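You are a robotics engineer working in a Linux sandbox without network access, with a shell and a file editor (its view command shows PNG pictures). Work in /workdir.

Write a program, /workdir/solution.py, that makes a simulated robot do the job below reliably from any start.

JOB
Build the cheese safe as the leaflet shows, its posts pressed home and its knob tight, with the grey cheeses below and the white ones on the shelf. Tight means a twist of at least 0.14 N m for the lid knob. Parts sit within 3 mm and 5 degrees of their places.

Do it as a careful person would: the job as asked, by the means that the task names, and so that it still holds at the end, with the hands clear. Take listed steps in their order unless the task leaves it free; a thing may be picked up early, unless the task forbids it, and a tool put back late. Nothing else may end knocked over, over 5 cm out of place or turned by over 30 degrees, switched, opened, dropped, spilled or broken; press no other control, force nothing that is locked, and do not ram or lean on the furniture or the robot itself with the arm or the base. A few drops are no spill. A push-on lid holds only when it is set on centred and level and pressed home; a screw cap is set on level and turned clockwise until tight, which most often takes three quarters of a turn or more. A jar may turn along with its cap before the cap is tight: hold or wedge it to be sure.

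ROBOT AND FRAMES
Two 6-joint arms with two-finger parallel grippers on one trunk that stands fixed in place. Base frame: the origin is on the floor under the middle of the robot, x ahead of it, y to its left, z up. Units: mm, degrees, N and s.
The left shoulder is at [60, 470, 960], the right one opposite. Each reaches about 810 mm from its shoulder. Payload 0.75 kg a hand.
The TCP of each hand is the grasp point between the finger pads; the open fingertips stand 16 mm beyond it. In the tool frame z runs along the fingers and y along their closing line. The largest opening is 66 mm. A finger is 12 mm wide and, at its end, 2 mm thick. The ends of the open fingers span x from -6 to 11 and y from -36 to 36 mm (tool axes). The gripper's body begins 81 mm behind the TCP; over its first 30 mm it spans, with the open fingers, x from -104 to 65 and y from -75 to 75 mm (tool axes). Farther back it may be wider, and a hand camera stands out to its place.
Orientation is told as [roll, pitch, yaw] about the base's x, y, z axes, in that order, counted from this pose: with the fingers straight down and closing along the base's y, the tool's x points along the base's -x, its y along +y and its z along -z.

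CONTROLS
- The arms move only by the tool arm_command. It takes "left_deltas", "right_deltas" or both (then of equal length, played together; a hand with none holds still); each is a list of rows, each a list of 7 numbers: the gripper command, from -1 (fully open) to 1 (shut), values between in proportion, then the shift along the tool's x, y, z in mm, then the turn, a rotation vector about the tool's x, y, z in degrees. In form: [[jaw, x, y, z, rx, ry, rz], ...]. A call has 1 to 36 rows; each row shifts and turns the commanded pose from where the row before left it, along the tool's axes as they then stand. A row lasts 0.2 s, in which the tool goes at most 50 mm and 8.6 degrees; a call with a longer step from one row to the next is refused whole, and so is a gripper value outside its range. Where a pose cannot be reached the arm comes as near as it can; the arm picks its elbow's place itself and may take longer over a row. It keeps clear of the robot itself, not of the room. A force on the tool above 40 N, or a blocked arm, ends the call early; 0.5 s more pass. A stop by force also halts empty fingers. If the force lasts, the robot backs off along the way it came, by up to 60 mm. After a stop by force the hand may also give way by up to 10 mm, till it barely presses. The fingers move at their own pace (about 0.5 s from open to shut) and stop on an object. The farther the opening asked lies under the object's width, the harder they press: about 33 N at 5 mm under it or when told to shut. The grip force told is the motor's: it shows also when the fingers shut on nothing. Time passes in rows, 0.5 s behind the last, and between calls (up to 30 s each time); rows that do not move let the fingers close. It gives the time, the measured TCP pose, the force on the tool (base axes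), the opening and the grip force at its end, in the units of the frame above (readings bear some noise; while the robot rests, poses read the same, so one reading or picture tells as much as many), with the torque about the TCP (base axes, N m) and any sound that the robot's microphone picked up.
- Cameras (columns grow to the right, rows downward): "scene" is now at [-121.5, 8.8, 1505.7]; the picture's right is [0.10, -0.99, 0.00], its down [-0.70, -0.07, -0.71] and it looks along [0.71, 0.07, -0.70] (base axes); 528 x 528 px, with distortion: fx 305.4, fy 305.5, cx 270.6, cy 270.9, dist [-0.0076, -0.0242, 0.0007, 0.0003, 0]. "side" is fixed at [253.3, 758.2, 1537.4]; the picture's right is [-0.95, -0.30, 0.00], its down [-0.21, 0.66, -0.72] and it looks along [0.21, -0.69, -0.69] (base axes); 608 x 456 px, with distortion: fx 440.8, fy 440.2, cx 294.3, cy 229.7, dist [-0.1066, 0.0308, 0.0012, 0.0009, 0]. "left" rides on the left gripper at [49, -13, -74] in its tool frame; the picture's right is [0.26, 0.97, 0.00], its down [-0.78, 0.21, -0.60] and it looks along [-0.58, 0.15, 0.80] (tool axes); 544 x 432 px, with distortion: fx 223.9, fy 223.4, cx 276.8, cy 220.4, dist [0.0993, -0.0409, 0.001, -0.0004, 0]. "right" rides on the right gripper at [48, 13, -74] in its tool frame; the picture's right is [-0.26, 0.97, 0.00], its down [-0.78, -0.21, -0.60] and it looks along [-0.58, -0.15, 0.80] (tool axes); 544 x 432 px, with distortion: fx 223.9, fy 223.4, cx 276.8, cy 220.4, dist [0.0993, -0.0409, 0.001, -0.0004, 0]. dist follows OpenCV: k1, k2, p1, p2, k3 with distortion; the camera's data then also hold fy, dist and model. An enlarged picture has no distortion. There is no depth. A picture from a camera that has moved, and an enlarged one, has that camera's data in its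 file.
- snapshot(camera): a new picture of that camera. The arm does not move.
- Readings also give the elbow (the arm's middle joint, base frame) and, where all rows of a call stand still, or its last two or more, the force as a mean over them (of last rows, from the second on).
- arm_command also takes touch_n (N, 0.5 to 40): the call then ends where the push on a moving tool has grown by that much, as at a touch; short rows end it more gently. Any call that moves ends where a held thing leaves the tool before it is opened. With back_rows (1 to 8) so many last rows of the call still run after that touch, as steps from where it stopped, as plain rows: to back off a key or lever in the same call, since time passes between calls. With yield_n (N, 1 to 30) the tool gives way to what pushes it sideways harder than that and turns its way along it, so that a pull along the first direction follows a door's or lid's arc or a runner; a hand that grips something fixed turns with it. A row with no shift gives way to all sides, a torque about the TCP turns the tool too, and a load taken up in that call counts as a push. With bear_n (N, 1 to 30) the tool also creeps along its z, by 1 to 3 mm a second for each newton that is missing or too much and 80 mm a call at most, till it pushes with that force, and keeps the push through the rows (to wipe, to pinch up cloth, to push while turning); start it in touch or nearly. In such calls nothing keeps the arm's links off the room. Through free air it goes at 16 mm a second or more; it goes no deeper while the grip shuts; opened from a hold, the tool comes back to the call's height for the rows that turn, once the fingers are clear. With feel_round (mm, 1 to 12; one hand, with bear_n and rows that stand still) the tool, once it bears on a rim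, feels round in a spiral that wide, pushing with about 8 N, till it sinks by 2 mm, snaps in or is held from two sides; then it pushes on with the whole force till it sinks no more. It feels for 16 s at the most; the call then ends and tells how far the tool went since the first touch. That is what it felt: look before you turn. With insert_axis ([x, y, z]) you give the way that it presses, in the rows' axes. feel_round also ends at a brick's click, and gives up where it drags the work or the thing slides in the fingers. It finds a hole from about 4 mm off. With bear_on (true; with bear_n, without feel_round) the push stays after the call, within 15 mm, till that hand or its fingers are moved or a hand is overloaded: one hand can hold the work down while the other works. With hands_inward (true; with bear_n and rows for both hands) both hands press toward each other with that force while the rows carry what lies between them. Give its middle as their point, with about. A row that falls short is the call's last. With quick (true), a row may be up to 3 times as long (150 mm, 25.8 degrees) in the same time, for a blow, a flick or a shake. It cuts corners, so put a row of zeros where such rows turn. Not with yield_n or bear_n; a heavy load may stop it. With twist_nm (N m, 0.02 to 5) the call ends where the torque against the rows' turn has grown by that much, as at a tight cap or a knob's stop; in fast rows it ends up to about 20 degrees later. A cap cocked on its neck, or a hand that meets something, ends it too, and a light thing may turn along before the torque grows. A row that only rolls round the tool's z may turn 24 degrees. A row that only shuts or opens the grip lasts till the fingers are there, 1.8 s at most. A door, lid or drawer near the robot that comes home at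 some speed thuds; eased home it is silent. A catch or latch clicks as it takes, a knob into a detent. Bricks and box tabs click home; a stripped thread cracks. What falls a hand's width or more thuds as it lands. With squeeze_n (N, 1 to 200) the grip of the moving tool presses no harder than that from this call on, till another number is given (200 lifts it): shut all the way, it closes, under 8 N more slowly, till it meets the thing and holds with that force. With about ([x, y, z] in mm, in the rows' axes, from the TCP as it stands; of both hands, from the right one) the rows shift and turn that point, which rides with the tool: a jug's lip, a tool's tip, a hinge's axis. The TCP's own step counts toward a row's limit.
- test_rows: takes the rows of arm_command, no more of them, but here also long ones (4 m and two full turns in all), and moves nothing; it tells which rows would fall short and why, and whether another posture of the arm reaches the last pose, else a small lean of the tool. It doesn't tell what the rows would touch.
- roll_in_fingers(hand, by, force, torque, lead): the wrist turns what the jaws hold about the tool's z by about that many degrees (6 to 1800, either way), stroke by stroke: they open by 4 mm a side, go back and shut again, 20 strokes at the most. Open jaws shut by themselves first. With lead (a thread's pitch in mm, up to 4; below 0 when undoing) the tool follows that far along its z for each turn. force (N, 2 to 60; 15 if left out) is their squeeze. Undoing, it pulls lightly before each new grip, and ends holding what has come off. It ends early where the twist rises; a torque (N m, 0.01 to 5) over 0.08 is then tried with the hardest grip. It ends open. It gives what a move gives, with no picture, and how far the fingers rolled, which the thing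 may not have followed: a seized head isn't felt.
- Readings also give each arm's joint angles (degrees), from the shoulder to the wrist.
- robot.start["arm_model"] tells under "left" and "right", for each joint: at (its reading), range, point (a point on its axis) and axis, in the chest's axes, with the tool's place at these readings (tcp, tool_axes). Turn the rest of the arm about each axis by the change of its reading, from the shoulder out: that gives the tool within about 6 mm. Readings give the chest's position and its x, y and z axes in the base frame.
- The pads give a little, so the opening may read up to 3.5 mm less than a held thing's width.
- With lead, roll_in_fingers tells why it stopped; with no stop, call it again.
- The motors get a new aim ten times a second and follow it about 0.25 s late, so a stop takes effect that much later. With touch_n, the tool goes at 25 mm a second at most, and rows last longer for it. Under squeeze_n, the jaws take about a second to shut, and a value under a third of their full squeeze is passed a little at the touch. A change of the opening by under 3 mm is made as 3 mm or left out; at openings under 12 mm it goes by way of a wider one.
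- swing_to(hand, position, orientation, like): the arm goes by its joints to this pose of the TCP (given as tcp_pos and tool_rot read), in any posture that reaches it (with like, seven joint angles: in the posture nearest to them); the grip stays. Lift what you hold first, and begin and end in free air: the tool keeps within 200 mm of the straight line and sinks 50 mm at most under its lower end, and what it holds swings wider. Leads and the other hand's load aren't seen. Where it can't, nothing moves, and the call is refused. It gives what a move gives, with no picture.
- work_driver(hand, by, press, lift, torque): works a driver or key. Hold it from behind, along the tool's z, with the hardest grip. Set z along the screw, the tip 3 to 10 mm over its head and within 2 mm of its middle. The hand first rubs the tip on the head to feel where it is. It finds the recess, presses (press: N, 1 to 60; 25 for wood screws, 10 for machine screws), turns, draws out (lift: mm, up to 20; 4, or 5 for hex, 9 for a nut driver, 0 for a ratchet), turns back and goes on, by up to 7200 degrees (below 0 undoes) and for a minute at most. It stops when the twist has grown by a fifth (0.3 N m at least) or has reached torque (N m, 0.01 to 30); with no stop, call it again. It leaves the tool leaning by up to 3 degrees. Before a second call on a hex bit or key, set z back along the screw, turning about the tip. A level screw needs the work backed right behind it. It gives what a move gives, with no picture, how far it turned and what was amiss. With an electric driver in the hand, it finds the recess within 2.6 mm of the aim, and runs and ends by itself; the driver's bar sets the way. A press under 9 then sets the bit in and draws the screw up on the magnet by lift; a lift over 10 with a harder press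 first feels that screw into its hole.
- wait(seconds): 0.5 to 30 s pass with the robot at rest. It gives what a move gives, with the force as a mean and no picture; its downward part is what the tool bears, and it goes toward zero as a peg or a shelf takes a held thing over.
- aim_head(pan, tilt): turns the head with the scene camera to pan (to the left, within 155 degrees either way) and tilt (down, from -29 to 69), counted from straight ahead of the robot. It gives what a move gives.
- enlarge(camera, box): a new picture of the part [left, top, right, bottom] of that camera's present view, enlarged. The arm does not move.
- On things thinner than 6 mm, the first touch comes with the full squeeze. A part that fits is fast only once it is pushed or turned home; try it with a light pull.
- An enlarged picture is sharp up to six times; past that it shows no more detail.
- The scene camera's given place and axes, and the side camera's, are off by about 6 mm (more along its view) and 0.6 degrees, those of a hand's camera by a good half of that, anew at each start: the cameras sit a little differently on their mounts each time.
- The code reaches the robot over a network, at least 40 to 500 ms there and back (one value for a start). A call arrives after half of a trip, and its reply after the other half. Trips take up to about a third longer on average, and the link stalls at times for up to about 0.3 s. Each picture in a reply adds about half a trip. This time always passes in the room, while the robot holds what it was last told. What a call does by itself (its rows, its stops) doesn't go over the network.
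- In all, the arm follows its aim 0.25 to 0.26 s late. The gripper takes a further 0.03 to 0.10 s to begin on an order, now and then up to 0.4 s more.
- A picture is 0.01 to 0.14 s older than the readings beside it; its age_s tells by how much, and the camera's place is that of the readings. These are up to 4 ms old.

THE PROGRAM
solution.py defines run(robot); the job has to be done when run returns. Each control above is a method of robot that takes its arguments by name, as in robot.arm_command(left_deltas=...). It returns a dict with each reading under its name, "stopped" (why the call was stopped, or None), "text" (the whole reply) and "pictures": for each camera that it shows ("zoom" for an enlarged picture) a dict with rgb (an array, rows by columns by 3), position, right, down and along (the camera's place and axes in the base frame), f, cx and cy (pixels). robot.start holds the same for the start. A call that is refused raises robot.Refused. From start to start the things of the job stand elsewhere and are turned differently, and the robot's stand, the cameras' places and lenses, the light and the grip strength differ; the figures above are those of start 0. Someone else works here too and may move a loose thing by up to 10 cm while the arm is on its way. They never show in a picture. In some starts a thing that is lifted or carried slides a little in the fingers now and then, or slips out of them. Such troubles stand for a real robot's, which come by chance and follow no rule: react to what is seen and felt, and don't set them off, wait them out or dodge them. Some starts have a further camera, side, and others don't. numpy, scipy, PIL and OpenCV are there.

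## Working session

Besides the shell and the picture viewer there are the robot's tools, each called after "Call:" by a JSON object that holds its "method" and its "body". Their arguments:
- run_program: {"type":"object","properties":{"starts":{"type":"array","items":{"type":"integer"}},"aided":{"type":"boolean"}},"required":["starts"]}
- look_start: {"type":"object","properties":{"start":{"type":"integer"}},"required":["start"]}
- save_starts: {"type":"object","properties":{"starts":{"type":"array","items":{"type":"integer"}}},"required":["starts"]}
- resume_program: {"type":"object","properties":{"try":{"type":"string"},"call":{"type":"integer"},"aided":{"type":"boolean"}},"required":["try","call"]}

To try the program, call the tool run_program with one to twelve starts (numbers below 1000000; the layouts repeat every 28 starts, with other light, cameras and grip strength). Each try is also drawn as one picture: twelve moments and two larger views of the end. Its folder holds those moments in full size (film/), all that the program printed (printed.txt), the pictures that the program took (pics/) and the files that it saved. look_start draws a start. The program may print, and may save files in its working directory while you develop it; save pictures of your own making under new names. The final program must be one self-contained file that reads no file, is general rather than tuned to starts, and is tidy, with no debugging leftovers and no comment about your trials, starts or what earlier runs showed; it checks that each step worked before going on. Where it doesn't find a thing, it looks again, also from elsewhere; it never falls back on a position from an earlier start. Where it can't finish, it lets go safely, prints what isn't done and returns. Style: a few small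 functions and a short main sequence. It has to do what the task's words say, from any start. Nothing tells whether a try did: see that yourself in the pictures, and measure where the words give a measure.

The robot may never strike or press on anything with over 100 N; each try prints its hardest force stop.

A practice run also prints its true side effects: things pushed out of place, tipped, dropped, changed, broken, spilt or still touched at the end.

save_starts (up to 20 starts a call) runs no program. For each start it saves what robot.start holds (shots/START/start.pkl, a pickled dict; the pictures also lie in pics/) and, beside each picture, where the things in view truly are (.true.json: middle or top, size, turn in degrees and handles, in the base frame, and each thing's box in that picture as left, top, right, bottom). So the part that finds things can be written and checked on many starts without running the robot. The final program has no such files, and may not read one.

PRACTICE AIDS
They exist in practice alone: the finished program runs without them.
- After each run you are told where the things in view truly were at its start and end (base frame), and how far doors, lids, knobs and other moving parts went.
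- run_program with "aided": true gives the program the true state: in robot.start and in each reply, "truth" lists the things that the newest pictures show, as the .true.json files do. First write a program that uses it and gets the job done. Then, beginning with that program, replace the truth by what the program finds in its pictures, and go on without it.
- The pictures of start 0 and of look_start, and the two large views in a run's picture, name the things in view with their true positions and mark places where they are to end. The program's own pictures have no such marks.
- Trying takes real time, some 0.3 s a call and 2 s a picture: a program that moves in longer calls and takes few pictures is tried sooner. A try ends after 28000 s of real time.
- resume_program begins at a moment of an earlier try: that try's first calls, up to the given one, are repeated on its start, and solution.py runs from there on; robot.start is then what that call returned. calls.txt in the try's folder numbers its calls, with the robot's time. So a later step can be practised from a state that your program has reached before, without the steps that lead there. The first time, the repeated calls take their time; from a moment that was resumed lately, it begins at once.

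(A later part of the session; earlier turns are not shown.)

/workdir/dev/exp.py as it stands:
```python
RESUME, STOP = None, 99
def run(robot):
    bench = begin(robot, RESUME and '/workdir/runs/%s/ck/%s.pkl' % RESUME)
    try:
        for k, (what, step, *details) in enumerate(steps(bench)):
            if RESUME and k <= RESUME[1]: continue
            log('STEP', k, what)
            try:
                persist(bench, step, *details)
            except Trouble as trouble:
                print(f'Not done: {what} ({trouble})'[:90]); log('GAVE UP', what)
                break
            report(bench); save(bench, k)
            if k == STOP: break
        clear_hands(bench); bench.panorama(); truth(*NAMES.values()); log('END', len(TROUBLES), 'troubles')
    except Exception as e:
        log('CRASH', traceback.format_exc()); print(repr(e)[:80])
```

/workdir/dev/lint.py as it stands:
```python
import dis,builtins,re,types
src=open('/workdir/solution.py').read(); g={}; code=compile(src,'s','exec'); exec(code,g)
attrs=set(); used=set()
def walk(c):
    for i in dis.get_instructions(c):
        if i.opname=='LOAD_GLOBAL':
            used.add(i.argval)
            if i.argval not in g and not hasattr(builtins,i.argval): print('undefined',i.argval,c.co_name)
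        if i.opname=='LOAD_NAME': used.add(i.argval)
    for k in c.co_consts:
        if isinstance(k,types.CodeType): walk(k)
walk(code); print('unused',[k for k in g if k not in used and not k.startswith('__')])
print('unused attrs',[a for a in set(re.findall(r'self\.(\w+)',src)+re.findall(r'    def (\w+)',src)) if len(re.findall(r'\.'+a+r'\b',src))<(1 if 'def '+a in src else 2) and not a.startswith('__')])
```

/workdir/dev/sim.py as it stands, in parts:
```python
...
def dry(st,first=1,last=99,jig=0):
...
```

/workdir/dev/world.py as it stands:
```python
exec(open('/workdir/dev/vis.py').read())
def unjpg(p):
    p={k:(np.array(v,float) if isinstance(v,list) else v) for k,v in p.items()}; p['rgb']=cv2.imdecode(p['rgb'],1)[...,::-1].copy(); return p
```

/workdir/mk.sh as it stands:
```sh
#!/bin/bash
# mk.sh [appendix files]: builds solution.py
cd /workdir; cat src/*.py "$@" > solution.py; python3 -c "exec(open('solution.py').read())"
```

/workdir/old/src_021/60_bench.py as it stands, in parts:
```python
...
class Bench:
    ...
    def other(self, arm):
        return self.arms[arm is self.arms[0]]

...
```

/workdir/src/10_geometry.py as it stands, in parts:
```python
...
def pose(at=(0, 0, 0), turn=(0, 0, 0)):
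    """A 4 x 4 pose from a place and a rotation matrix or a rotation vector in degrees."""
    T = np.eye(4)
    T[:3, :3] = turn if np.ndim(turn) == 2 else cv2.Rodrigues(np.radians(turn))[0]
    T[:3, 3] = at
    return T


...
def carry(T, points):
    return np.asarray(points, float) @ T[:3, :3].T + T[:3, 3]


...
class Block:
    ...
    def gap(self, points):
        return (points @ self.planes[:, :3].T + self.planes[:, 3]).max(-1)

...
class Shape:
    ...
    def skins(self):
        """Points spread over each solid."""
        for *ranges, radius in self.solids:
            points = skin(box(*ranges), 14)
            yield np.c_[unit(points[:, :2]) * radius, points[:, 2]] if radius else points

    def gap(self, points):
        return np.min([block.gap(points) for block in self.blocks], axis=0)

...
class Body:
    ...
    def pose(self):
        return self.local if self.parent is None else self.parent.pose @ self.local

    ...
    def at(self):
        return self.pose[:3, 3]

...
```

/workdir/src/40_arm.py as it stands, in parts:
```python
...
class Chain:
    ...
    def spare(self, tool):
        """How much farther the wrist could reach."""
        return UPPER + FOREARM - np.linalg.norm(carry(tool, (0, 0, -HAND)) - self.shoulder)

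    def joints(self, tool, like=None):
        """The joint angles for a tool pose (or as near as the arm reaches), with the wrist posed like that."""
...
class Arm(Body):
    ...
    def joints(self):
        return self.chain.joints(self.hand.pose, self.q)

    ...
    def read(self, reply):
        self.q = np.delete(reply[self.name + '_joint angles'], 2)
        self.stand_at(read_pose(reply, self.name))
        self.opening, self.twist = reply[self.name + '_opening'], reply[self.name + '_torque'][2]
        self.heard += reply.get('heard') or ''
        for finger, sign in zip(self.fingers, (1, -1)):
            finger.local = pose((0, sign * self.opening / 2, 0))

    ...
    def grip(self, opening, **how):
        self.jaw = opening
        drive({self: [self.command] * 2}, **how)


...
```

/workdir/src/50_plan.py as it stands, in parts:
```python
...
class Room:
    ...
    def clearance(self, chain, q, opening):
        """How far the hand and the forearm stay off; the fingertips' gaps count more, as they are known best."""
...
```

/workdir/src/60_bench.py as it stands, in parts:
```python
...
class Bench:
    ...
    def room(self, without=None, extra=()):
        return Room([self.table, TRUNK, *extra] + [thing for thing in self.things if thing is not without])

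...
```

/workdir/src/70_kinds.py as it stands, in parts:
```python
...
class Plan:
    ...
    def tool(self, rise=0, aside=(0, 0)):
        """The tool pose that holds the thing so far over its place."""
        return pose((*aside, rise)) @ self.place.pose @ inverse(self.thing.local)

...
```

```bash
cd /workdir; cat src/60_bench.py src/50_plan.py
```

```text
# ---------------------------------------------------------------- the bench

PARK, WORK_TOP = np.array([-32, -5, 85, 0, 75, 0.]), 780
TRUNK = Body('trunk', holder_shape((-200, 205), (-500, 500), (0, 835)))
STANDING, WOBBLE = np.array([1, 1, .05, .03, .03, 1.]), np.array([.15, .15, .05, .03, .03, .1])
NUDGES, SLIPS = np.outer((2, 8), STANDING), np.outer((1, 4, 10), (1, .3, 1, .8, 2, .8))
ROLLS = (1.2, 1.2, .5, .1, .1, .1), (3, 3, 4, 12, 12, 12), (8, 8, 5, 12, 12, 12)


class Bench:
    """The arms, the cameras, the things, and what is believed of their poses."""

    def __init__(self, robot):
        self.robot, self.belief, self.watcher, self.plan = robot, Belief(), None, None
        self.things, self.misses, self.shunned, self.lost, self.mounted = [], [], [], {}, {}
        picture = robot.start['pictures']['scene']
        self.head = Body('head', local=picture_pose(picture))
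        self.eye = Camera('scene', picture, np.eye(4), self.head)
        self.belief.doubt(self.eye, (5, 5, 8, .5, .5, .5))
        self.table = Body('table', SHAPES['table'], pose((0, 0, WORK_TOP)))
        self.arms = left, right = [Arm(robot, side, self.belief) for side in ('left', 'right')]
        left.other, right.other = right, left

    @property
    def base(self):
        return self.named('base')[0]

    def named(self, name):
        return [thing for thing in self.things if thing.name == name]

    def add(self, name, local, parent):
        self.things.append(Body(name, SHAPES[name], local, parent))
        return self.things[-1]

    def hand_over(self, thing, parent, spread, local=None):
        """From now on the thing rides on that parent."""
        thing.put(thing.pose if local is None else parent.pose @ local, parent)
        self.belief.doubt(thing, spread, keep=0)

    def room(self, without=None, extra=()):
        return Room([self.table, TRUNK, *extra] + [thing for thing in self.things if thing is not without])

    def view(self, points, most=6):
        return View(self.eye.shoot(self.robot, points, most), self.eye)

    def bodies(self):
        """All that may hide a thing."""
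        return [thing for thing in self.things if thing not in self.lost] + [part for arm in self.arms for part in arm.parts]

    def match(self, views, seen):
        """Fits the bodies to the views, leaving out those that don't fit; returns those that fit well."""
        while True:
            fit = Fit(views, seen, self.bodies(), self.belief).search().polish()
            tried, seen = seen, [body for body in seen if fit.shows(body, .4)]
            if seen and all(body in seen or fit.count(body)[0] < 25 for body in tried):
                self.belief.learn(fit)
                return [body for body in seen if fit.shows(body, .7)]
            fit.undo()
            if not seen:
                return []

    def seek(self, views, thing, arm):
        """Looks for a thing with more and more doubt of its pose, and takes the best fit; tells whether there is one.

        A cheese's outline tells its middle well but hardly its lean, so its turn is left as it was.
        """
        held, cheese, fits = thing is arm.load, thing.shape is CHEESE, []
        known, turn = self.belief.cover, thing.local[:3, :3]
        for level, spread in enumerate(ROLLS if cheese else SLIPS if held else NUDGES):
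            self.belief.cover = known.copy()
            self.belief.doubt(thing, spread, frame=arm.pinch if held and not cheese else pose(thing.centre))
            fit = Fit(views, [thing], self.bodies(), self.belief).search().polish()
            if fit.shows(thing, .45):
                fits.append((fit.count(thing)[1] - .07 * level, level, fit, self.belief.cover))
            fit.undo()
            if fits and fits[-1][0] > .8:
                break
        _, level, fit, self.belief.cover = max(fits, default=(0, 0, None, known))
        if fit:
            self.belief.learn(fit)
        if cheese and level:
            thing.local = pose(carry(thing.local, CHEESE.middle), turn) @ pose(-CHEESE.middle)
            self.belief.doubt(thing, (1.5, 1.5, 1.5, .1, .1, .1), keep=0)
        return fit is not None

    def panorama(self):
        """Three enlarged pictures side by side, which show the whole work top."""
        wide, side = self.eye.size[0], self.eye.size[0] / 3
        top = round(self.eye.project(carry(self.table.pose, [(490, 0, 30)]))[0][0, 1] - side / 2)
        tiles = [self.robot.enlarge(camera='scene', box=[k * side, top, (k + 1) * side, top + side])['pictures']['zoom']
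                 for k in (0, 2, 1)]
        whole = {**tiles[2], 'cx': tiles[2]['cx'] + wide, 'rgb': np.tile(tiles[2]['rgb'], (1, 3, 1))}
        for tile in tiles:
            s = whole['f'] / tile['f']
            warp = np.array([[s, 0, whole['cx'] - s * tile['cx']], [0, s, whole['cy'] - s * tile['cy']]])
            cv2.warpAffine(tile['rgb'], warp, whole['rgb'].shape[1::-1], whole['rgb'], borderMode=cv2.BORDER_TRANSPARENT)
        return View(whole, self.eye)

    def look(self, arm, wanted=(), points=None, loose=None):
        """Corrects the poses of the hand, its load and the things; the head and a watching hand look at the points.

        The load and a loose thing may have moved, so they are fitted after the rest.
        """
        views, found = [arm.view()], []
        if points is not None:
            views += [self.view(points)] + [other.view(points) for other in self.arms if other is self.watcher]
        for view in views:
            found += self.match([view], [thing for thing in self.things if thing not in (arm.load, loose)])
        for thing in wanted:
            if thing.shape is CHEESE and np.linalg.norm(thing.centre - arm.hand.at) > 35:
                check_stance(self, views, thing)
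            if thing not in found and not self.seek(views, thing, arm):
                if thing is arm.load:
                    raise Trouble(f'the {thing.name} is not seen in the hand')
                self.miss(thing)

    def miss(self, thing, why='is not where it was'):
        self.lost[thing] = [thing.pose]
        self.misses.append(thing.pose)
        raise Trouble(f'the {thing.name} {why}')

    def travel(self, arm, tool):
        """Takes the hand to the tool pose. Where the other one is in the way and holds nothing, it is parked first."""
        for mover, goal in ((arm, tool), (arm.other, arm.other.chain.tool(PARK)), (arm, tool)):
            mover.swing(mover.command)
            path = route(mover, self.room(mover.load, mover.other.parts), mover.chain.joints(goal))
            if path is not None:
                self.watcher = None if self.watcher is mover else self.watcher
                mover.follow(path)
                mover.learn_lag(.2)
                if mover is arm:
                    return
            elif not arm.other.jaw:
                break
        raise Trouble('there is no clear way')

    def watch(self, arm, points, tool):
        """Brings the idle hand to where it sees the points from another side than the one that works with this tool pose."""
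        other, middle, spots = arm.other, points.mean(0), []
        other.jaw, working = WIDEST, arm.parts + [Body('hand', GRIPPER, T) for T in (tool, backed(tool, 50))]
        room, busy, sight = self.room(extra=working), Room(working), unit(middle - arm.camera.at)
        for heading, tilt, far in product(range(-120, 121, 15), (45, 55, 65, 75), (170, 220)):
            spot = backed(pose(middle + (0, 0, 35), aim(heading, tilt, 180)), far)
            (q, cost), eye = strain(other.chain, spot), (spot @ other.mount)[:3, 3]
            if cost < 1 and busy.gaps(spot[None, :3, 3]).min() > 80 and room.clearance(other.chain, q, WIDEST) > 35:
                spots.append((cost + 3 * hidden(eye, points, arm.parts).mean() + (unit(middle - eye) @ sight) ** 2, spot))
        for _, spot in sorted(spots, key=lambda spot: spot[0])[:8]:
            if route(other, room, other.chain.joints(spot), least=.9):
                with suppress(Trouble):
                    self.travel(other, spot)
                    self.watcher = other
                    return
                return self.park(other)

    def park(self, *arms):
        for arm in arms:
            if np.abs(arm.joints - PARK).max() > 5:
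                self.travel(arm, arm.chain.tool(PARK))

    def calibrate(self, arm):
        """Finds the camera's place on the hand from the fingers, and the joints' offsets from the kit."""
        middle = self.base.at
        for tilt, heading, opening in ((15, 25, WIDEST), (35, -15, 18)):
            spot = np.array([middle[0] - 110, middle[1] / 2 - 170 * arm.chain.sign, middle[2] + 230])
            arm.jaw = opening
            self.travel(arm, pose(spot, aim(heading * arm.chain.sign, tilt, 180)))
            views = [arm.view()]
            self.match(views, arm.fingers)
            if len(self.match(views, self.things)) < 3:
                raise Trouble(f'the {arm.name} hand does not see the kit')
        self.park(arm)

# ---------------------------------------------------------------- choosing grips and ways

def aim(heading, tilt, roll=0):
    """The turn of a tool that leans from straight down by tilt, toward that heading."""
    return about(2, heading) @ about(1, -tilt) @ DOWN @ about(2, roll)


def grip_at(point, heading, tilt, roll, depth=4):
    """A tool pose with the point between the pads, so far beyond the TCP."""
    return pose(point, aim(heading, tilt, roll)) @ pose((-3, 0, -depth))


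def lifted(T, rise):
    return pose((0, 0, rise)) @ T


def backed(T, way):
    return T @ pose((0, 0, -way))


class Room:
    """The solids that an arm has to keep clear of."""

    def __init__(self, things):
        solids = [(thing.pose, np.array(solid[:3]), solid[3]) for thing in things for solid in thing.shape.solids]
        self.back = np.array([inverse(T @ pose(ranges.mean(1))) for T, ranges, _ in solids])
        self.radius = np.array([radius for *_, radius in solids])
        self.half = np.array([np.ptp(ranges, axis=1) / 2 - (radius, radius, 0) for _, ranges, radius in solids])

    def gaps(self, points, k=slice(None)):
        """The distance from each solid to each point."""
        own = points @ self.back[k, :3, :3].transpose(0, 2, 1) + self.back[k, None, :3, 3]
        out = np.maximum(np.abs(own) - self.half[k, None], 0)
        return np.hypot(np.maximum(np.hypot(out[..., 0], out[..., 1]) - self.radius[k, None], 0), out[..., 2])

    def gap(self, points, weights=1):
        middle = points.mean(0, keepdims=True)
        near = self.gaps(middle)[:, 0] < np.linalg.norm(points - middle, axis=1).max() + 40
        return (self.gaps(points, near) * weights).min(initial=40)

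    def clearance(self, chain, q, opening):
        """How far the hand and the forearm stay off; the fingertips' gaps count more, as they are known best."""
        tool, (_, _, elbow, wrist, *_), _ = chain.links(q)
        fingers = np.vstack([(FINGER_SKIN + (0, opening / 2, 0)) * (1, side, 1) for side in (1, -1)])
        limb = np.vstack([np.linspace(carry(tool, (0, 0, -150)), wrist, 3), np.linspace(wrist, elbow, 10)])
        return min(self.gap(carry(tool, fingers), np.interp(fingers[:, 2], (-40, 10), (1, 2.5))),
                   self.gap(carry(tool, PALM_SKIN)), self.gaps(limb).min() - 36)


def strain(chain, tool):
    """The joint angles for a tool pose, and a cost that grows near the ends of the reach and the joints."""
    spare, q = chain.spare(tool), chain.joints(tool)
    play = min((q - LIMITS[:, 0]).min(), (LIMITS[:, 1] - q).min())
    return q, (12 / spare) ** 2 + (9 / play) ** 2 if spare > 3 and play > 5 else np.inf


def station_cost(arm, room, tool, opening, rise, most=np.inf):
    """The cost of taking or leaving a thing with this tool pose, and the free pose to come from and go to."""
    (q, cost), (high, more) = strain(arm.chain, tool), strain(arm.chain, lifted(tool, rise))
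    cost = max(cost, more) + (np.abs(q - high).max() / 60) ** 2
    if cost >= most:
        return np.inf, None
    gap = room.clearance(arm.chain, q, opening)
    if gap < 1 or cost + (10 / gap) ** 2 >= most:
        return np.inf, None
    ways = []
    for out in (backed(tool, 50), lifted(backed(tool, 35), 25), lifted(tool, 45), lifted(backed(tool, 20), 55)):
        (end, extra), middle = strain(arm.chain, out), arm.chain.joints(between(tool, out, 2)[0])
        if extra < np.inf:
            stops = (middle, 1), (end, 1.5), (raised(arm.chain, end, 35), 2), (raised(arm.chain, end, 70), 2)
            gaps = [gap] + [room.clearance(arm.chain, joints, opening) / share for joints, share in stops]
            ways.append((cost + extra / 4 + (10 / max(min(gaps), .1)) ** 2, out))
    return min(ways, key=lambda way: way[0], default=(np.inf, None))


def raised(chain, q, rise):
    """The joints with the tool that much higher, and drawn in as far as the reach needs."""
    tool = lifted(chain.tool(q), rise)
    wrist = carry(tool, (0, 0, -HAND)) - chain.shoulder
    share = min(1, np.sqrt(max(585 ** 2 - wrist[2] ** 2, 1)) / np.hypot(*wrist[:2]))
    return np.clip(chain.joints(pose((*(share - 1) * wrist[:2], 0)) @ tool), LIMITS[:, 0] + 8, LIMITS[:, 1] - 8)


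def route(arm, room, goal, least=.2):
    """Tool poses on a clear way to the goal's joint angles, led over the things as far as needed; or None."""
    chain, start = arm.chain, arm.joints
    load = [carry(arm.load.local, points) for points in arm.load.shape.skins()] if arm.load else []

    def gap(q):
        return min([room.clearance(chain, q, max(arm.jaw, arm.opening))] + [room.gap(carry(chain.tool(q), p)) for p in load])

    ends, ways = [(chain.tool(q), gap(q)) for q in (start, goal)], []
    up, down = ([q] + [raised(chain, q, rise) for rise in range(28, 200, 28)] for q in (start, goal))
    for first, last in sorted(product((0, 1, 2, 4, 7), repeat=2), key=sum):
        knots = up[:first + 1] + down[last::-1]
        path = [q for a, b in zip(knots, knots[1:])
                for q in np.linspace(a, b, int(max(np.abs(b - a) * (9, 9, 8, 4, 4, 3)) / 20) + 2)[1:]]
        tools = [chain.tool(q) for q in path]
        wanted = [min([22] + [.8 * free + .1 * apart(end, tool) for end, free in ends]) for tool in tools]
        ways.append((min((gap(q) + 1) / (need + 1) for q, need in zip(path, wanted)), tools))
        if ways[-1][0] >= 1:
            break
    share, tools = max(ways, key=lambda way: way[0])
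    return tools if share > least else None
```

```bash
cd /workdir; cat dev/ck.py | head -60; time python3 dev/sim.py 10,12,0 27; for f in old/src_037/*; do diff $f src/$(basename $f); done
```

```text
# loads a checkpoint offline: b = ck('017_start6','grey0')
exec(open('/workdir/dev/plans.py').read().split("if __name__")[0])
import types
class Spy:
    pass
def log(*a): pass
def ck(run,tag):
    m=sys.modules['sol']=types.ModuleType('sol')
    for k,v in list(globals().items()):
        if isinstance(v,type): setattr(m,k,v)
    b=pickle.load(open(f'/workdir/runs/{run}/ck/{tag}.pkl','rb')); b.arms[0].other,b.arms[1].other=b.arms[::-1]
    return b
def loadview(run,n):
    d=pickle.load(open(f'/workdir/runs/{run}/views/{n:04d}.pkl','rb'))
    d['rgb']=cv2.imdecode(d['rgb'],1)[...,::-1].copy()
    v=View(d,Camera(d['name'],d,d['T'],None)); sh={**SHAPES,'hand':GRIPPER}
    return v,[Body(nm,sh[nm],T) for nm,T,p in d['bodies'] if nm in sh],[p for nm,T,p in d['bodies'] if nm in sh]
27 y0 30 [0. 0. 0.] [-35,0,14] | 10 l/1 | 11 l/2 | 12 l/6 !s no clear way@travel<put_in<mount !s no clear way@travel<put_in<mount l/6 7s
15c15
<     A loose part is not centred by its seat.
---
>     A loose part is not centred by its seat. A part that does not end so near its place is set anew.
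19,20c19,20
<                  squeeze=200, guide=0, skews=SKEWS[:1], slides=(0,), loose=False):
<         self.grips, self.turns, self.loose = sorted(grips, key=lambda grip: grip[1]), turns, loose
---
>                  squeeze=200, guide=0, skews=SKEWS[:1], slides=(0,), loose=False, near=2):
>         self.grips, self.turns, self.loose, self.near = sorted(grips, key=lambda grip: grip[1]), turns, loose, near
36a37,41
> def shelf_grips(headings, cost):
>     """Grips on the shelf's handle. With the jaws across its length, the shelf tips in them where an end catches."""
>     return leaning([((0, 0, 32), cost)], headings, range(20, 71, 10), depth=6)
> 
> 
42c47
<              ANY_TURN, 49, 64, 40, 0, STANDING * 2, squeeze=4.5, loose=True)
---
>              ANY_TURN, 49, 64, 40, 0, STANDING * 2, squeeze=4.5, loose=True, near=1.6)
51,52c56,57
<     'shelf': Kind(leaning([((0, 0, 32), 0)], range(0, 180, 10), range(20, 71, 10), depth=6),
<                   (0, 180), 18, 36, 25, POST_HIGH - LEDGE_HIGH, (1.5, 1.5, 2, 1, 1, 1), loose=True),
---
>     'shelf': Kind(shelf_grips(range(50, 131, 10), 0) + shelf_grips(range(-40, 41, 10), 6),
>                   (0, 180), 18, 36, 25, POST_HIGH - LEDGE_HIGH, (1.5, 1.5, 2, 1, 1, 1), loose=True, near=2.2),
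68c68
<         if lean_of(plan.thing.pose) > (3 if plan.kind.guide and plan.final else 6):
---
>         if lean_of(plan.thing.pose) > (3 if plan.rim > 20 and plan.final else 6):
176c176
<     for within in np.array([2, 2, 2.2, 2.5, 2.8]) - .3 * KINDS[place.name].loose:
---
>     for within in KINDS[place.name].near + np.array([0, 0, .2, .5, .8]):
15a16,21
> def on_shelf(shelf, y):
>     """A cheese's place on the shelf: halfway between its disc and where the disc of a well centred shelf would be."""
>     ideal = carry(inverse(shelf.local), (SHELF_BIAS, y, LEDGE_HIGH))[:2]
>     return pose((*(ideal + (np.sign(ideal[0]) * DISC_Y, 0)) / 2, SHELF_THICK))
> 
> 
28,29c34
<     left = np.sign(shelf.local[1, 0])
<     yield from (part('white cheese', pose((y * left, 0, SHELF_THICK)), shelf) for y in (-DISC_Y, DISC_Y))
---
>     yield from (part('white cheese', on_shelf(shelf, y), shelf) for y in (-DISC_Y, DISC_Y))
real	0m7.807s
user	0m7.906s
sys	0m0.076s
```

```bash
cd /workdir; cat > /tmp/t27.py <<'E'
import sys
sys.argv=['x']
src=open('/workdir/dev/sim.py').read().split("if __name__=='__main__':\n    first")[0]
exec(src)
_r=route
def route(arm,room,goal,least=.2):
    out=_r(arm,room,goal,least)
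    if out is None and arm.load:
        ch=arm.chain
        load=[carry(arm.load.local,p) for p in arm.load.shape.skins()]
        for nm,q in (('start',arm.joints),('goal',goal)):
            print(nm,q.round(),ch.tool(q)[:3,3].round(),'clear',room.clearance(ch,q,max(arm.jaw,arm.opening)),[round(room.gap(carry(ch.tool(q),p)),1) for p in load], 'spare',ch.spare(ch.tool(q)))
        p=B.plan; print('grip',p.grip.round(2),'place',p.place.pose[:3,3].round(1), 'other', arm.other.hand.at.round(), arm.other.joints.round(), arm.other.jaw)
    return out
dry(27,10,12,0)
E
python3 /tmp/t27.py; head -30 dev/plans.py
```

```text
start [24. 28. 93. -7. 48. 28.] [512. 285. 847.] clear 40.0 [np.float64(40.0)] spare 147.99094419234518
goal [ 39.  52.  32.   7.  87. -37.] [515.  72. 936.] clear 19.329253848698304 [np.float64(11.5)] spare 9.448377514343747
grip [[-0.98  0.    0.21  2.31]
 [ 0.    1.    0.    0.  ]
 [-0.21  0.   -0.98 22.56]
 [ 0.    0.    0.    1.  ]] place [514.7  73.8 899.2] other [ 411. -689. 1135.] [-32.  -5.  85.   0.  75.   0.] 66
start [24. 28. 93. -7. 48. 28.] [512. 285. 847.] clear 40.0 [np.float64(40.0)] spare 147.99094419234518
goal [ 39.  52.  32.   7.  87. -37.] [515.  72. 936.] clear 19.329253848698304 [np.float64(11.5)] spare 9.448377514343747
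grip [[-0.98  0.    0.21  2.31]
 [ 0.    1.    0.    0.  ]
 [-0.21  0.   -0.98 22.56]
 [ 0.    0.    0.    1.  ]] place [514.7  73.8 899.2] other [ 411. -689. 1135.] [-32.  -5.  85.   0.  75.   0.] 66
start [24. 28. 93. -7. 48. 28.] [512. 285. 847.] clear 40.0 [np.float64(40.0)] spare 147.99094419234513
goal [ 39.  52.  32.   7.  87. -37.] [515.  72. 936.] clear 19.329253848698304 [np.float64(11.5)] spare 9.448377514343747
grip [[-0.98  0.    0.21  2.31]
 [ 0.    1.    0.    0.  ]
 [-0.21  0.   -0.98 22.56]
 [ 0.    0.    0.    1.  ]] place [514.7  73.8 899.2] other [ 411. -689. 1135.] [-32.  -5.  85.   0.  75.   0.] 66
start [24. 28. 93. -7. 48. 28.] [512. 285. 847.] clear 40.0 [np.float64(40.0)] spare 147.99094419234513
goal [ 39.  52.  32.   7.  87. -37.] [515.  72. 936.] clear 19.329253848698304 [np.float64(11.5)] spare 9.448377514343747
grip [[-0.98  0.    0.21  2.31]
 [ 0.    1.    0.    0.  ]
 [-0.21  0.   -0.98 22.56]
 [ 0.    0.    0.    1.  ]] place [514.7  73.8 899.2] other [ 411. -689. 1135.] [-32.  -5.  85.   0.  75.   0.] 66
27 y0 30 [0. 0. 0.] [-35,0,14] | 10 l/1 | 11 l/2 | 12 l/6 !s no clear way@travel<put_in<mount !s no clear way@travel<put_in<mount l/6 7s
exec(open('/workdir/dev/world.py').read())
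exec(open('/workdir/dev/debug.py').read().split('class Spy')[0])
_d=open('/workdir/dev/debug.py').read(); exec(_d[_d.index('def true_pose'):_d.index('def report')])
def truths(st):
    th=[]
    for cam in ('scene','side','left','right'):
        try:
            for t in json.load(open(f'/workdir/shots/{st}/pics/000_{cam}.true.json'))['things']:
                if all(t['centre']!=u['centre'] for u in th): th.append(t)
        except FileNotFoundError: pass
    return th
class FakeRobot:
    def __init__(s,st): s.start=pickle.load(open(f'/workdir/shots/{st}/start.pkl','rb'))
def fake(st):
    bench=Bench(FakeRobot(st)); bench.table.local=pose((0,0,784))
    for t in truths(st):
        n,T=true_pose(t)
        if n:
            if 'cheese' in n: T[2,3]=784
            b=bench.add(n,pose((0,0,-784))@T,bench.table)
            if 'panel' in n: bench.add('rack',spin(0,(*b.at[:2],0)),bench.table)
    bench.add('stand',spin(0,(*np.mean([p.at[:2] for p in bench.named('post')],0),0)),bench.table)
    for a in bench.arms: a.stand_at(a.chain.tool(PARK))
    return bench
def tell(p,t):
    if not hasattr(p,'arm'): return print('  ',p.thing.name,'NONE','%.1fs'%t)
    T,U=p.thing.pose@p.pick,lifted(p.place.pose@p.grip,p.slide)
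    print('  ',p.thing.name,p.arm.name[0],'cost %.1f'%p.cost,'grip',p.grip[:3,3].round(),'tilt %.0f'%(180-lean_of(T)),'roll',180*int(T[2,0]>0),'head',*['%.0f'%np.degrees(np.arctan2(X[1,2],X[0,2])) for X in (T,U)],'spare',*['%.0f'%p.arm.chain.spare(X) for X in (T,U,lifted(U,p.kind.rim+HOVER-p.slide))],'slide %.0f'%p.slide,'%.1fs'%t)
def study(st,posts=False,way=42):
    b=fake(st); base=b.base; print('start',st,'y0',base.at[1],len(b.things))
```

```bash
cd /workdir; ./mk.sh dev/debug.py dev/exp.py && python3 dev/lint.py; cp -r src old/src_038
```

```text
unused ['run', 'LOG']
unused attrs ['part', 'worth', 'wrapper', 'clear', 'call']
```

Call:
{"method": "run_program", "body": {"starts": [251,226,279,254,257,260,263,266,269,272], "aided": true}}

```text
start 251: the program ran to its end; ended at 3246 s after 2481 calls; force stops 0; side effects: none; picture: runs/038_start251/film.png
truly, at the start (base frame, mm): cheese safe base middle [560.0, 30.0, 805.0], turned -90.0 degrees; end panel middle [596.0, 250.0, 848.0], turned -90.0 degrees; long panel middle [665.0, 280.0, 848.0], turned -90.0 degrees; end panel middle [596.0, -190.0, 848.0], turned -90.0 degrees; long panel middle [665.0, -220.0, 848.0], turned -90.0 degrees; slatted shelf middle [475.0, 395.0, 805.0], turned 0.0 degrees; grey goat cheese middle [548.0, 199.0, 800.0], turned -89.0 degrees; grey goat cheese middle [402.0, 281.0, 800.0], turned 46.0 degrees; white goat cheese middle [422.0, 200.0, 800.0], turned -90.0 degrees; white goat cheese middle [510.0, 285.0, 800.0], turned -90.0 degrees; cheese safe lid middle [468.0, -265.0, 797.0], turned -90.0 degrees; corner post middle [405.0, 120.0, 857.0], turned -180.0 degrees; corner post middle [405.0, 60.0, 857.0], turned -180.0 degrees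; corner post middle [405.0, 0.0, 857.0], turned -180.0 degrees; corner post middle [405.0, -60.0, 857.0], turned -180.0 degrees; lid knob middle [613.0, -286.0, 802.0], turned -94.0 degrees
truly, at the end (base frame, mm): cheese safe base middle [525.0, 23.0, 805.0], turned -74.0 degrees; end panel middle [501.0, 111.0, 890.0], turned 16.0 degrees; long panel middle [588.0, 41.0, 890.0], turned -74.0 degrees; end panel middle [551.0, -64.0, 890.0], turned -164.0 degrees; long panel middle [463.0, 5.0, 890.0], turned -74.0 degrees; slatted shelf middle [527.0, 22.0, 915.0], turned -74.0 degrees; grey goat cheese middle [513.0, 67.0, 842.0], turned -54.0 degrees; grey goat cheese middle [538.0, -20.0, 842.0], turned -49.0 degrees; white goat cheese middle [539.0, -21.0, 915.0], turned -164.0 degrees; white goat cheese middle [514.0, 67.0, 915.0], turned -105.0 degrees; cheese safe lid middle [523.0, 25.0, 961.0], turned -74.0 degrees; corner post middle [562.0, 133.0, 883.0], turned -74.0 degrees; corner post middle [437.0, 97.0, 883.0], turned -165.0 degrees; corner post middle [489.0, -86.0, 883.0], turned 105.0 degrees; corner post middle [614.0, -50.0, 883.0], turned 105.0 degrees; lid knob middle [523.0, 25.0, 983.0], turned -74.0 degrees

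start 226: the program ran to its end; ended at 1919 s after 1428 calls; force stops 0; side effects: none; picture: runs/038_start226/film.png
truly, at the start (base frame, mm): cheese safe base middle [560.0, 30.0, 805.0], turned -90.0 degrees; end panel middle [596.0, 250.0, 848.0], turned -90.0 degrees; long panel middle [665.0, 280.0, 848.0], turned -90.0 degrees; end panel middle [596.0, -190.0, 848.0], turned -90.0 degrees; long panel middle [665.0, -220.0, 848.0], turned -90.0 degrees; slatted shelf middle [475.0, 395.0, 805.0], turned 0.0 degrees; grey goat cheese middle [499.0, 204.0, 800.0], turned -131.0 degrees; grey goat cheese middle [422.0, 285.0, 800.0], turned -90.0 degrees; white goat cheese middle [422.0, 200.0, 800.0], turned -90.0 degrees; white goat cheese middle [510.0, 285.0, 800.0], turned -90.0 degrees; cheese safe lid middle [468.0, -265.0, 797.0], turned -90.0 degrees; corner post middle [405.0, 120.0, 857.0], turned -180.0 degrees; corner post middle [405.0, 60.0, 857.0], turned -180.0 degrees; corner post middle [405.0, 0.0, 857.0], turned -180.0 degrees; corner post middle [405.0, -60.0, 857.0], turned -180.0 degrees; lid knob middle [600.0, -395.0, 802.0], turned 153.0 degrees
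truly, at the end (base frame, mm): cheese safe base middle [528.0, 50.0, 805.0], turned -77.0 degrees; end panel middle [508.0, 139.0, 890.0], turned 12.0 degrees; long panel middle [592.0, 63.0, 890.0], turned -78.0 degrees; end panel middle [548.0, -39.0, 890.0], turned -167.0 degrees; long panel middle [465.0, 35.0, 890.0], turned -77.0 degrees; slatted shelf middle [527.0, 50.0, 915.0], turned -78.0 degrees; grey goat cheese middle [519.0, 94.0, 842.0], turned -43.0 degrees; grey goat cheese middle [538.0, 5.0, 842.0], turned -77.0 degrees; white goat cheese middle [519.0, 93.0, 915.0], turned -48.0 degrees; white goat cheese middle [538.0, 5.0, 915.0], turned -90.0 degrees; cheese safe lid middle [527.0, 51.0, 961.0], turned -78.0 degrees; corner post middle [571.0, 157.0, 883.0], turned -76.0 degrees; corner post middle [444.0, 129.0, 883.0], turned -77.0 degrees; corner post middle [485.0, -57.0, 883.0], turned 101.0 degrees; corner post middle [612.0, -29.0, 883.0], turned 103.0 degrees; lid knob middle [527.0, 51.0, 983.0], turned -119.0 degrees

start 279: the program ran to its end; ended at 2043 s after 1528 calls; force stops 0; side effects: none; picture: runs/038_start279/film.png
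truly, at the start (base frame, mm): cheese safe base middle [560.0, 30.0, 805.0], turned -90.0 degrees; end panel middle [596.0, 250.0, 848.0], turned -90.0 degrees; long panel middle [665.0, 280.0, 848.0], turned -90.0 degrees; end panel middle [596.0, -190.0, 848.0], turned -90.0 degrees; long panel middle [665.0, -220.0, 848.0], turned -90.0 degrees; slatted shelf middle [475.0, 395.0, 805.0], turned 0.0 degrees; grey goat cheese middle [548.0, 199.0, 800.0], turned -89.0 degrees; grey goat cheese middle [402.0, 281.0, 800.0], turned 45.0 degrees; white goat cheese middle [422.0, 200.0, 800.0], turned -90.0 degrees; white goat cheese middle [510.0, 285.0, 800.0], turned -90.0 degrees; cheese safe lid middle [468.0, -265.0, 797.0], turned -90.0 degrees; corner post middle [405.0, 120.0, 857.0], turned 180.0 degrees; corner post middle [405.0, 60.0, 857.0], turned 180.0 degrees; corner post middle [405.0, 0.0, 857.0], turned 180.0 degrees; corner post middle [405.0, -60.0, 857.0], turned 180.0 degrees; lid knob middle [613.0, -286.0, 802.0], turned -94.0 degrees
truly, at the end (base frame, mm): cheese safe base middle [523.0, 25.0, 805.0], turned -74.0 degrees; end panel middle [499.0, 112.0, 890.0], turned 16.0 degrees; long panel middle [586.0, 42.0, 890.0], turned -74.0 degrees; end panel middle [548.0, -62.0, 890.0], turned -164.0 degrees; long panel middle [460.0, 7.0, 890.0], turned -74.0 degrees; slatted shelf middle [523.0, 24.0, 915.0], turned -74.0 degrees; grey goat cheese middle [512.0, 69.0, 842.0], turned -52.0 degrees; grey goat cheese middle [535.0, -19.0, 842.0], turned -49.0 degrees; white goat cheese middle [511.0, 68.0, 915.0], turned -65.0 degrees; white goat cheese middle [535.0, -20.0, 915.0], turned -84.0 degrees; cheese safe lid middle [521.0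, 25.0, 961.0], turned -74.0 degrees; corner post middle [560.0, 134.0, 883.0], turned -74.0 degrees; corner post middle [435.0, 99.0, 883.0], turned -74.0 degrees; corner post middle [486.0, -84.0, 883.0], turned 105.0 degrees; corner post middle [611.0, -49.0, 883.0], turned 106.0 degrees; lid knob middle [521.0, 25.0, 983.0], turned -83.0 degrees

start 254: the program ran to its end; ended at 1910 s after 1363 calls; force stops 0; side effects: none; picture: runs/038_start254/film.png
truly, at the start (base frame, mm): cheese safe base middle [560.0, 30.0, 805.0], turned -90.0 degrees; end panel middle [596.0, 250.0, 848.0], turned -90.0 degrees; long panel middle [665.0, 280.0, 848.0], turned -90.0 degrees; end panel middle [596.0, -190.0, 848.0], turned -90.0 degrees; long panel middle [665.0, -220.0, 848.0], turned -90.0 degrees; slatted shelf middle [475.0, 395.0, 805.0], turned 0.0 degrees; grey goat cheese middle [499.0, 204.0, 800.0], turned -131.0 degrees; grey goat cheese middle [422.0, 285.0, 800.0], turned -90.0 degrees; white goat cheese middle [422.0, 200.0, 800.0], turned -90.0 degrees; white goat cheese middle [510.0, 285.0, 800.0], turned -90.0 degrees; cheese safe lid middle [468.0, -265.0, 797.0], turned -90.0 degrees; corner post middle [405.0, 120.0, 857.0], turned -180.0 degrees; corner post middle [405.0, 60.0, 857.0], turned -180.0 degrees; corner post middle [405.0, 0.0, 857.0], turned -180.0 degrees; corner post middle [405.0, -60.0, 857.0], turned -180.0 degrees; lid knob middle [600.0, -395.0, 802.0], turned 153.0 degrees
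truly, at the end (base frame, mm): cheese safe base middle [519.0, 48.0, 805.0], turned -79.0 degrees; end panel middle [502.0, 137.0, 890.0], turned 11.0 degrees; long panel middle [583.0, 60.0, 890.0], turned -79.0 degrees; end panel middle [538.0, -41.0, 890.0], turned -168.0 degrees; long panel middle [456.0, 34.0, 890.0], turned -78.0 degrees; slatted shelf middle [519.0, 47.0, 915.0], turned -79.0 degrees; grey goat cheese middle [512.0, 93.0, 842.0], turned -31.0 degrees; grey goat cheese middle [529.0, 3.0, 842.0], turned -80.0 degrees; white goat cheese middle [511.0, 90.0, 915.0], turned -80.0 degrees; white goat cheese middle [529.0, 3.0, 915.0], turned -88.0 degrees; cheese safe lid middle [522.0, 47.0, 961.0], turned -79.0 degrees; corner post middle [564.0, 154.0, 883.0], turned -79.0 degrees; corner post middle [437.0, 128.0, 883.0], turned -79.0 degrees; corner post middle [475.0, -58.0, 883.0], turned 100.0 degrees; corner post middle [602.0, -32.0, 883.0], turned 101.0 degrees; lid knob middle [522.0, 47.0, 983.0], turned 169.0 degrees

start 257: the program ran to its end; ended at 2504 s after 2005 calls; force stops 0; side effects: none; picture: runs/038_start257/film.png
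truly, at the start (base frame, mm): cheese safe base middle [560.0, 30.0, 805.0], turned -90.0 degrees; end panel middle [596.0, 250.0, 848.0], turned -90.0 degrees; long panel middle [665.0, 280.0, 848.0], turned -90.0 degrees; end panel middle [596.0, -190.0, 848.0], turned -90.0 degrees; long panel middle [665.0, -220.0, 848.0], turned -90.0 degrees; slatted shelf middle [475.0, 395.0, 805.0], turned 0.0 degrees; grey goat cheese middle [472.0, 206.0, 800.0], turned 69.0 degrees; grey goat cheese middle [422.0, 285.0, 800.0], turned -90.0 degrees; white goat cheese middle [349.0, 258.0, 794.0], turned -11.0 degrees; white goat cheese middle [539.0, 291.0, 800.0], turned -170.0 degrees; cheese safe lid middle [468.0, -265.0, 797.0], turned -90.0 degrees; corner post middle [405.0, 120.0, 857.0], turned 180.0 degrees; corner post middle [405.0, 60.0, 857.0], turned 180.0 degrees; corner post middle [405.0, 0.0, 857.0], turned 180.0 degrees; corner post middle [405.0, -60.0, 857.0], turned 180.0 degrees; lid knob middle [615.0, -319.0, 802.0], turned 61.0 degrees
truly, at the end (base frame, mm): cheese safe base middle [523.0, 27.0, 805.0], turned -73.0 degrees; end panel middle [497.0, 113.0, 890.0], turned 17.0 degrees; long panel middle [585.0, 46.0, 890.0], turned -73.0 degrees; end panel middle [549.0, -60.0, 890.0], turned -163.0 degrees; long panel middle [460.0, 8.0, 890.0], turned -73.0 degrees; slatted shelf middle [524.0, 25.0, 915.0], turned -73.0 degrees; grey goat cheese middle [510.0, 70.0, 842.0], turned 175.0 degrees; grey goat cheese middle [536.0, -17.0, 842.0], turned 176.0 degrees; white goat cheese middle [511.0, 69.0, 915.0], turned -59.0 degrees; white goat cheese middle [537.0, -17.0, 915.0], turned 94.0 degrees; cheese safe lid middle [522.0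, 25.0, 961.0], turned -73.0 degrees; corner post middle [558.0, 136.0, 883.0], turned -73.0 degrees; corner post middle [433.0, 99.0, 883.0], turned -73.0 degrees; corner post middle [488.0, -83.0, 883.0], turned 107.0 degrees; corner post middle [613.0, -46.0, 883.0], turned 106.0 degrees; lid knob middle [522.0, 25.0, 983.0], turned 152.0 degrees

start 260: the program ran to its end; ended at 2766 s after 1619 calls; force stops 0; side effects: none; picture: runs/038_start260/film.png
truly, at the start (base frame, mm): cheese safe base middle [560.0, 30.0, 805.0], turned -90.0 degrees; end panel middle [596.0, 250.0, 848.0], turned -90.0 degrees; long panel middle [665.0, 280.0, 848.0], turned -90.0 degrees; end panel middle [596.0, -190.0, 848.0], turned -90.0 degrees; long panel middle [665.0, -220.0, 848.0], turned -90.0 degrees; slatted shelf middle [475.0, 395.0, 805.0], turned 0.0 degrees; grey goat cheese middle [543.0, 193.0, 800.0], turned 93.0 degrees; grey goat cheese middle [382.0, 270.0, 800.0], turned 74.0 degrees; white goat cheese middle [422.0, 200.0, 800.0], turned -90.0 degrees; white goat cheese middle [535.0, 292.0, 800.0], turned -109.0 degrees; cheese safe lid middle [468.0, -265.0, 797.0], turned -90.0 degrees; corner post middle [405.0, 120.0, 857.0], turned -180.0 degrees; corner post middle [405.0, 60.0, 857.0], turned -180.0 degrees; corner post middle [405.0, 0.0, 857.0], turned -180.0 degrees; corner post middle [405.0, -60.0, 857.0], turned -180.0 degrees; lid knob middle [605.0, -345.0, 802.0], turned 180.0 degrees
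truly, at the end (base frame, mm): cheese safe base middle [520.0, 21.0, 805.0], turned -76.0 degrees; end panel middle [498.0, 109.0, 890.0], turned 14.0 degrees; long panel middle [582.0, 37.0, 890.0], turned -76.0 degrees; end panel middle [542.0, -67.0, 890.0], turned -166.0 degrees; long panel middle [457.0, 5.0, 890.0], turned -76.0 degrees; slatted shelf middle [521.0, 22.0, 915.0], turned -75.0 degrees; grey goat cheese middle [508.0, 65.0, 842.0], turned 139.0 degrees; grey goat cheese middle [532.0, -22.0, 842.0], turned -32.0 degrees; white goat cheese middle [533.0, -21.0, 915.0], turned -66.0 degrees; white goat cheese middle [509.0, 65.0, 915.0], turned -143.0 degrees; cheese safe lid middle [519.0, 22.0, 961.0], turned -76.0 degrees; corner post middle [559.0, 129.0, 883.0], turned -76.0 degrees; corner post middle [433.0, 97.0, 883.0], turned -166.0 degrees; corner post middle [480.0, -87.0, 883.0], turned 104.0 degrees; corner post middle [606.0, -55.0, 883.0], turned 104.0 degrees; lid knob middle [519.0, 22.0, 983.0], turned -121.0 degrees

start 263: the program ran to its end; ended at 2133 s after 1353 calls; force stops 0; side effects: none; picture: runs/038_start263/film.png
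truly, at the start (base frame, mm): cheese safe base middle [560.0, 30.0, 805.0], turned -90.0 degrees; end panel middle [596.0, 250.0, 848.0], turned -90.0 degrees; long panel middle [665.0, 280.0, 848.0], turned -90.0 degrees; end panel middle [596.0, -190.0, 848.0], turned -90.0 degrees; long panel middle [665.0, -220.0, 848.0], turned -90.0 degrees; slatted shelf middle [475.0, 395.0, 805.0], turned 0.0 degrees; grey goat cheese middle [483.0, 200.0, 800.0], turned -15.0 degrees; grey goat cheese middle [422.0, 285.0, 800.0], turned -90.0 degrees; white goat cheese middle [382.0, 197.0, 800.0], turned 31.0 degrees; white goat cheese middle [510.0, 285.0, 800.0], turned -90.0 degrees; cheese safe lid middle [440.0, -295.0, 797.0], turned -95.0 degrees; corner post middle [405.0, 120.0, 857.0], turned 180.0 degrees; corner post middle [405.0, 60.0, 857.0], turned 180.0 degrees; corner post middle [405.0, 0.0, 857.0], turned 180.0 degrees; corner post middle [405.0, -60.0, 857.0], turned 180.0 degrees; lid knob middle [605.0, -345.0, 802.0], turned 180.0 degrees
truly, at the end (base frame, mm): cheese safe base middle [523.0, 45.0, 805.0], turned -77.0 degrees; end panel middle [503.0, 134.0, 890.0], turned 12.0 degrees; long panel middle [586.0, 59.0, 890.0], turned -77.0 degrees; end panel middle [543.0, -43.0, 890.0], turned -168.0 degrees; long panel middle [459.0, 31.0, 890.0], turned -78.0 degrees; slatted shelf middle [522.0, 45.0, 915.0], turned -78.0 degrees; grey goat cheese middle [513.0, 90.0, 842.0], turned 69.0 degrees; grey goat cheese middle [532.0, 2.0, 842.0], turned 153.0 degrees; white goat cheese middle [532.0, 1.0, 915.0], turned -37.0 degrees; white goat cheese middle [512.0, 88.0, 915.0], turned -149.0 degrees; cheese safe lid middle [521.0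, 47.0, 961.0], turned -78.0 degrees; corner post middle [566.0, 152.0, 883.0], turned -78.0 degrees; corner post middle [439.0, 124.0, 883.0], turned -77.0 degrees; corner post middle [480.0, -61.0, 883.0], turned 103.0 degrees; corner post middle [607.0, -33.0, 883.0], turned 102.0 degrees; lid knob middle [521.0, 47.0, 983.0], turned 162.0 degrees

start 266: the program ran to its end; ended at 1177 s after 286 calls; force stops 0; side effects: none; picture: runs/038_start266/film.png
truly, at the start (base frame, mm): cheese safe base middle [560.0, 80.0, 805.0], turned -90.0 degrees; end panel middle [596.0, 300.0, 848.0], turned -90.0 degrees; long panel middle [665.0, 330.0, 848.0], turned -90.0 degrees; end panel middle [596.0, -140.0, 848.0], turned -90.0 degrees; long panel middle [665.0, -170.0, 848.0], turned -90.0 degrees; slatted shelf middle [475.0, 445.0, 805.0], turned 0.0 degrees; grey goat cheese middle [510.0, 250.0, 800.0], turned -90.0 degrees; grey goat cheese middle [382.0, 322.0, 800.0], turned 175.0 degrees; white goat cheese middle [381.0, 246.0, 800.0], turned -6.0 degrees; white goat cheese middle [466.0, 329.0, 800.0], turned 8.0 degrees; cheese safe lid middle [468.0, -215.0, 797.0], turned -90.0 degrees; corner post middle [405.0, 170.0, 857.0], turned 180.0 degrees; corner post middle [405.0, 110.0, 857.0], turned 180.0 degrees; corner post middle [405.0, 50.0, 857.0], turned 180.0 degrees; corner post middle [405.0, -10.0, 857.0], turned 180.0 degrees; lid knob middle [595.0, -278.0, 802.0], turned -112.0 degrees
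truly, at the end (base frame, mm): cheese safe base middle [563.0, 80.0, 805.0], turned -91.0 degrees; end panel middle [596.0, 300.0, 848.0], turned -90.0 degrees; long panel middle [665.0, 330.0, 848.0], turned -90.0 degrees; end panel middle [596.0, -140.0, 848.0], turned -90.0 degrees; long panel middle [665.0, -170.0, 848.0], turned -90.0 degrees; slatted shelf middle [475.0, 445.0, 805.0], turned 0.0 degrees; grey goat cheese middle [510.0, 250.0, 800.0], turned -90.0 degrees; grey goat cheese middle [382.0, 322.0, 800.0], turned 175.0 degrees; white goat cheese middle [381.0, 246.0, 800.0], turned -6.0 degrees; white goat cheese middle [466.0, 329.0, 800.0], turned 8.0 degrees; cheese safe lid middle [468.0, -215.0, 797.0], turned -90.0 degrees; corner post middle [630.0, 173.0, 883.0], turned -91.0 degrees; corner post middle [405.0, 110.0, 857.0], turned 180.0 degrees; corner post middle [405.0, 50.0, 857.0], turned 180.0 degrees; corner post middle [405.0, -10.0, 857.0], turned 180.0 degrees; lid knob middle [595.0, -278.0, 802.0], turned -112.0 degrees
Not done: post (the post is out of reach)

start 269: the program ran to its end; ended at 2108 s after 1621 calls; force stops 0; side effects: none; picture: runs/038_start269/film.png
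truly, at the start (base frame, mm): cheese safe base middle [560.0, 30.0, 805.0], turned -90.0 degrees; end panel middle [596.0, 250.0, 848.0], turned -90.0 degrees; long panel middle [665.0, 280.0, 848.0], turned -90.0 degrees; end panel middle [596.0, -190.0, 848.0], turned -90.0 degrees; long panel middle [665.0, -220.0, 848.0], turned -90.0 degrees; slatted shelf middle [475.0, 395.0, 805.0], turned 0.0 degrees; grey goat cheese middle [510.0, 200.0, 800.0], turned -90.0 degrees; grey goat cheese middle [406.0, 276.0, 800.0], turned -81.0 degrees; white goat cheese middle [422.0, 200.0, 800.0], turned -90.0 degrees; white goat cheese middle [510.0, 285.0, 800.0], turned -90.0 degrees; cheese safe lid middle [468.0, -265.0, 797.0], turned -90.0 degrees; corner post middle [405.0, 120.0, 857.0], turned -180.0 degrees; corner post middle [405.0, 60.0, 857.0], turned -180.0 degrees; corner post middle [405.0, 0.0, 857.0], turned -180.0 degrees; corner post middle [405.0, -60.0, 857.0], turned -180.0 degrees; lid knob middle [606.0, -391.0, 802.0], turned 40.0 degrees
truly, at the end (base frame, mm): cheese safe base middle [525.0, 23.0, 805.0], turned -75.0 degrees; end panel middle [501.0, 110.0, 890.0], turned 15.0 degrees; long panel middle [587.0, 40.0, 890.0], turned -75.0 degrees; end panel middle [549.0, -65.0, 890.0], turned -165.0 degrees; long panel middle [462.0, 6.0, 890.0], turned -75.0 degrees; slatted shelf middle [525.0, 21.0, 915.0], turned -75.0 degrees; grey goat cheese middle [537.0, -20.0, 842.0], turned -156.0 degrees; grey goat cheese middle [513.0, 67.0, 842.0], turned 3.0 degrees; white goat cheese middle [537.0, -22.0, 915.0], turned -166.0 degrees; white goat cheese middle [513.0, 64.0, 915.0], turned -165.0 degrees; cheese safe lid middle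 [524.0, 24.0, 961.0], turned -75.0 degrees; corner post middle [563.0, 131.0, 883.0], turned -75.0 degrees; corner post middle [437.0, 97.0, 883.0], turned -165.0 degrees; corner post middle [487.0, -86.0, 883.0], turned 105.0 degrees; corner post middle [612.0, -52.0, 883.0], turned 105.0 degrees; lid knob middle [524.0, 24.0, 983.0], turned 143.0 degrees

start 272: the program ran to its end; ended at 2276 s after 1675 calls; force stops 0; side effects: none; picture: runs/038_start272/film.png
truly, at the start (base frame, mm): cheese safe base middle [560.0, 30.0, 805.0], turned -90.0 degrees; end panel middle [596.0, 250.0, 848.0], turned -90.0 degrees; long panel middle [665.0, 280.0, 848.0], turned -90.0 degrees; end panel middle [596.0, -190.0, 848.0], turned -90.0 degrees; long panel middle [665.0, -220.0, 848.0], turned -90.0 degrees; slatted shelf middle [475.0, 395.0, 805.0], turned 0.0 degrees; grey goat cheese middle [510.0, 200.0, 800.0], turned -90.0 degrees; grey goat cheese middle [352.0, 299.0, 794.0], turned 97.0 degrees; white goat cheese middle [438.0, 199.0, 800.0], turned -105.0 degrees; white goat cheese middle [502.0, 272.0, 800.0], turned 12.0 degrees; cheese safe lid middle [445.0, -359.0, 797.0], turned -97.0 degrees; corner post middle [405.0, 120.0, 857.0], turned 180.0 degrees; corner post middle [405.0, 60.0, 857.0], turned 180.0 degrees; corner post middle [405.0, 0.0, 857.0], turned 180.0 degrees; corner post middle [405.0, -60.0, 857.0], turned 180.0 degrees; lid knob middle [593.0, -318.0, 802.0], turned -114.0 degrees
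truly, at the end (base frame, mm): cheese safe base middle [527.0, 29.0, 805.0], turned -76.0 degrees; end panel middle [504.0, 117.0, 890.0], turned 14.0 degrees; long panel middle [590.0, 45.0, 890.0], turned -76.0 degrees; end panel middle [549.0, -58.0, 890.0], turned -166.0 degrees; long panel middle [464.0, 13.0, 890.0], turned -76.0 degrees; slatted shelf middle [526.0, 28.0, 915.0], turned -76.0 degrees; grey goat cheese middle [516.0, 73.0, 842.0], turned -87.0 degrees; grey goat cheese middle [538.0, -14.0, 842.0], turned 14.0 degrees; white goat cheese middle [536.0, -15.0, 915.0], turned 176.0 degrees; white goat cheese middle [515.0, 71.0, 915.0], turned -65.0 degrees; cheese safe lid middle [527.0, 30.0, 961.0], turned -77.0 degrees; corner post middle [567.0, 137.0, 883.0], turned -76.0 degrees; corner post middle [440.0, 106.0, 883.0], turned -166.0 degrees; corner post middle [487.0, -79.0, 883.0], turned 104.0 degrees; corner post middle [613.0, -47.0, 883.0], turned 104.0 degrees; lid knob middle [527.0, 30.0, 983.0], turned -66.0 degrees
```

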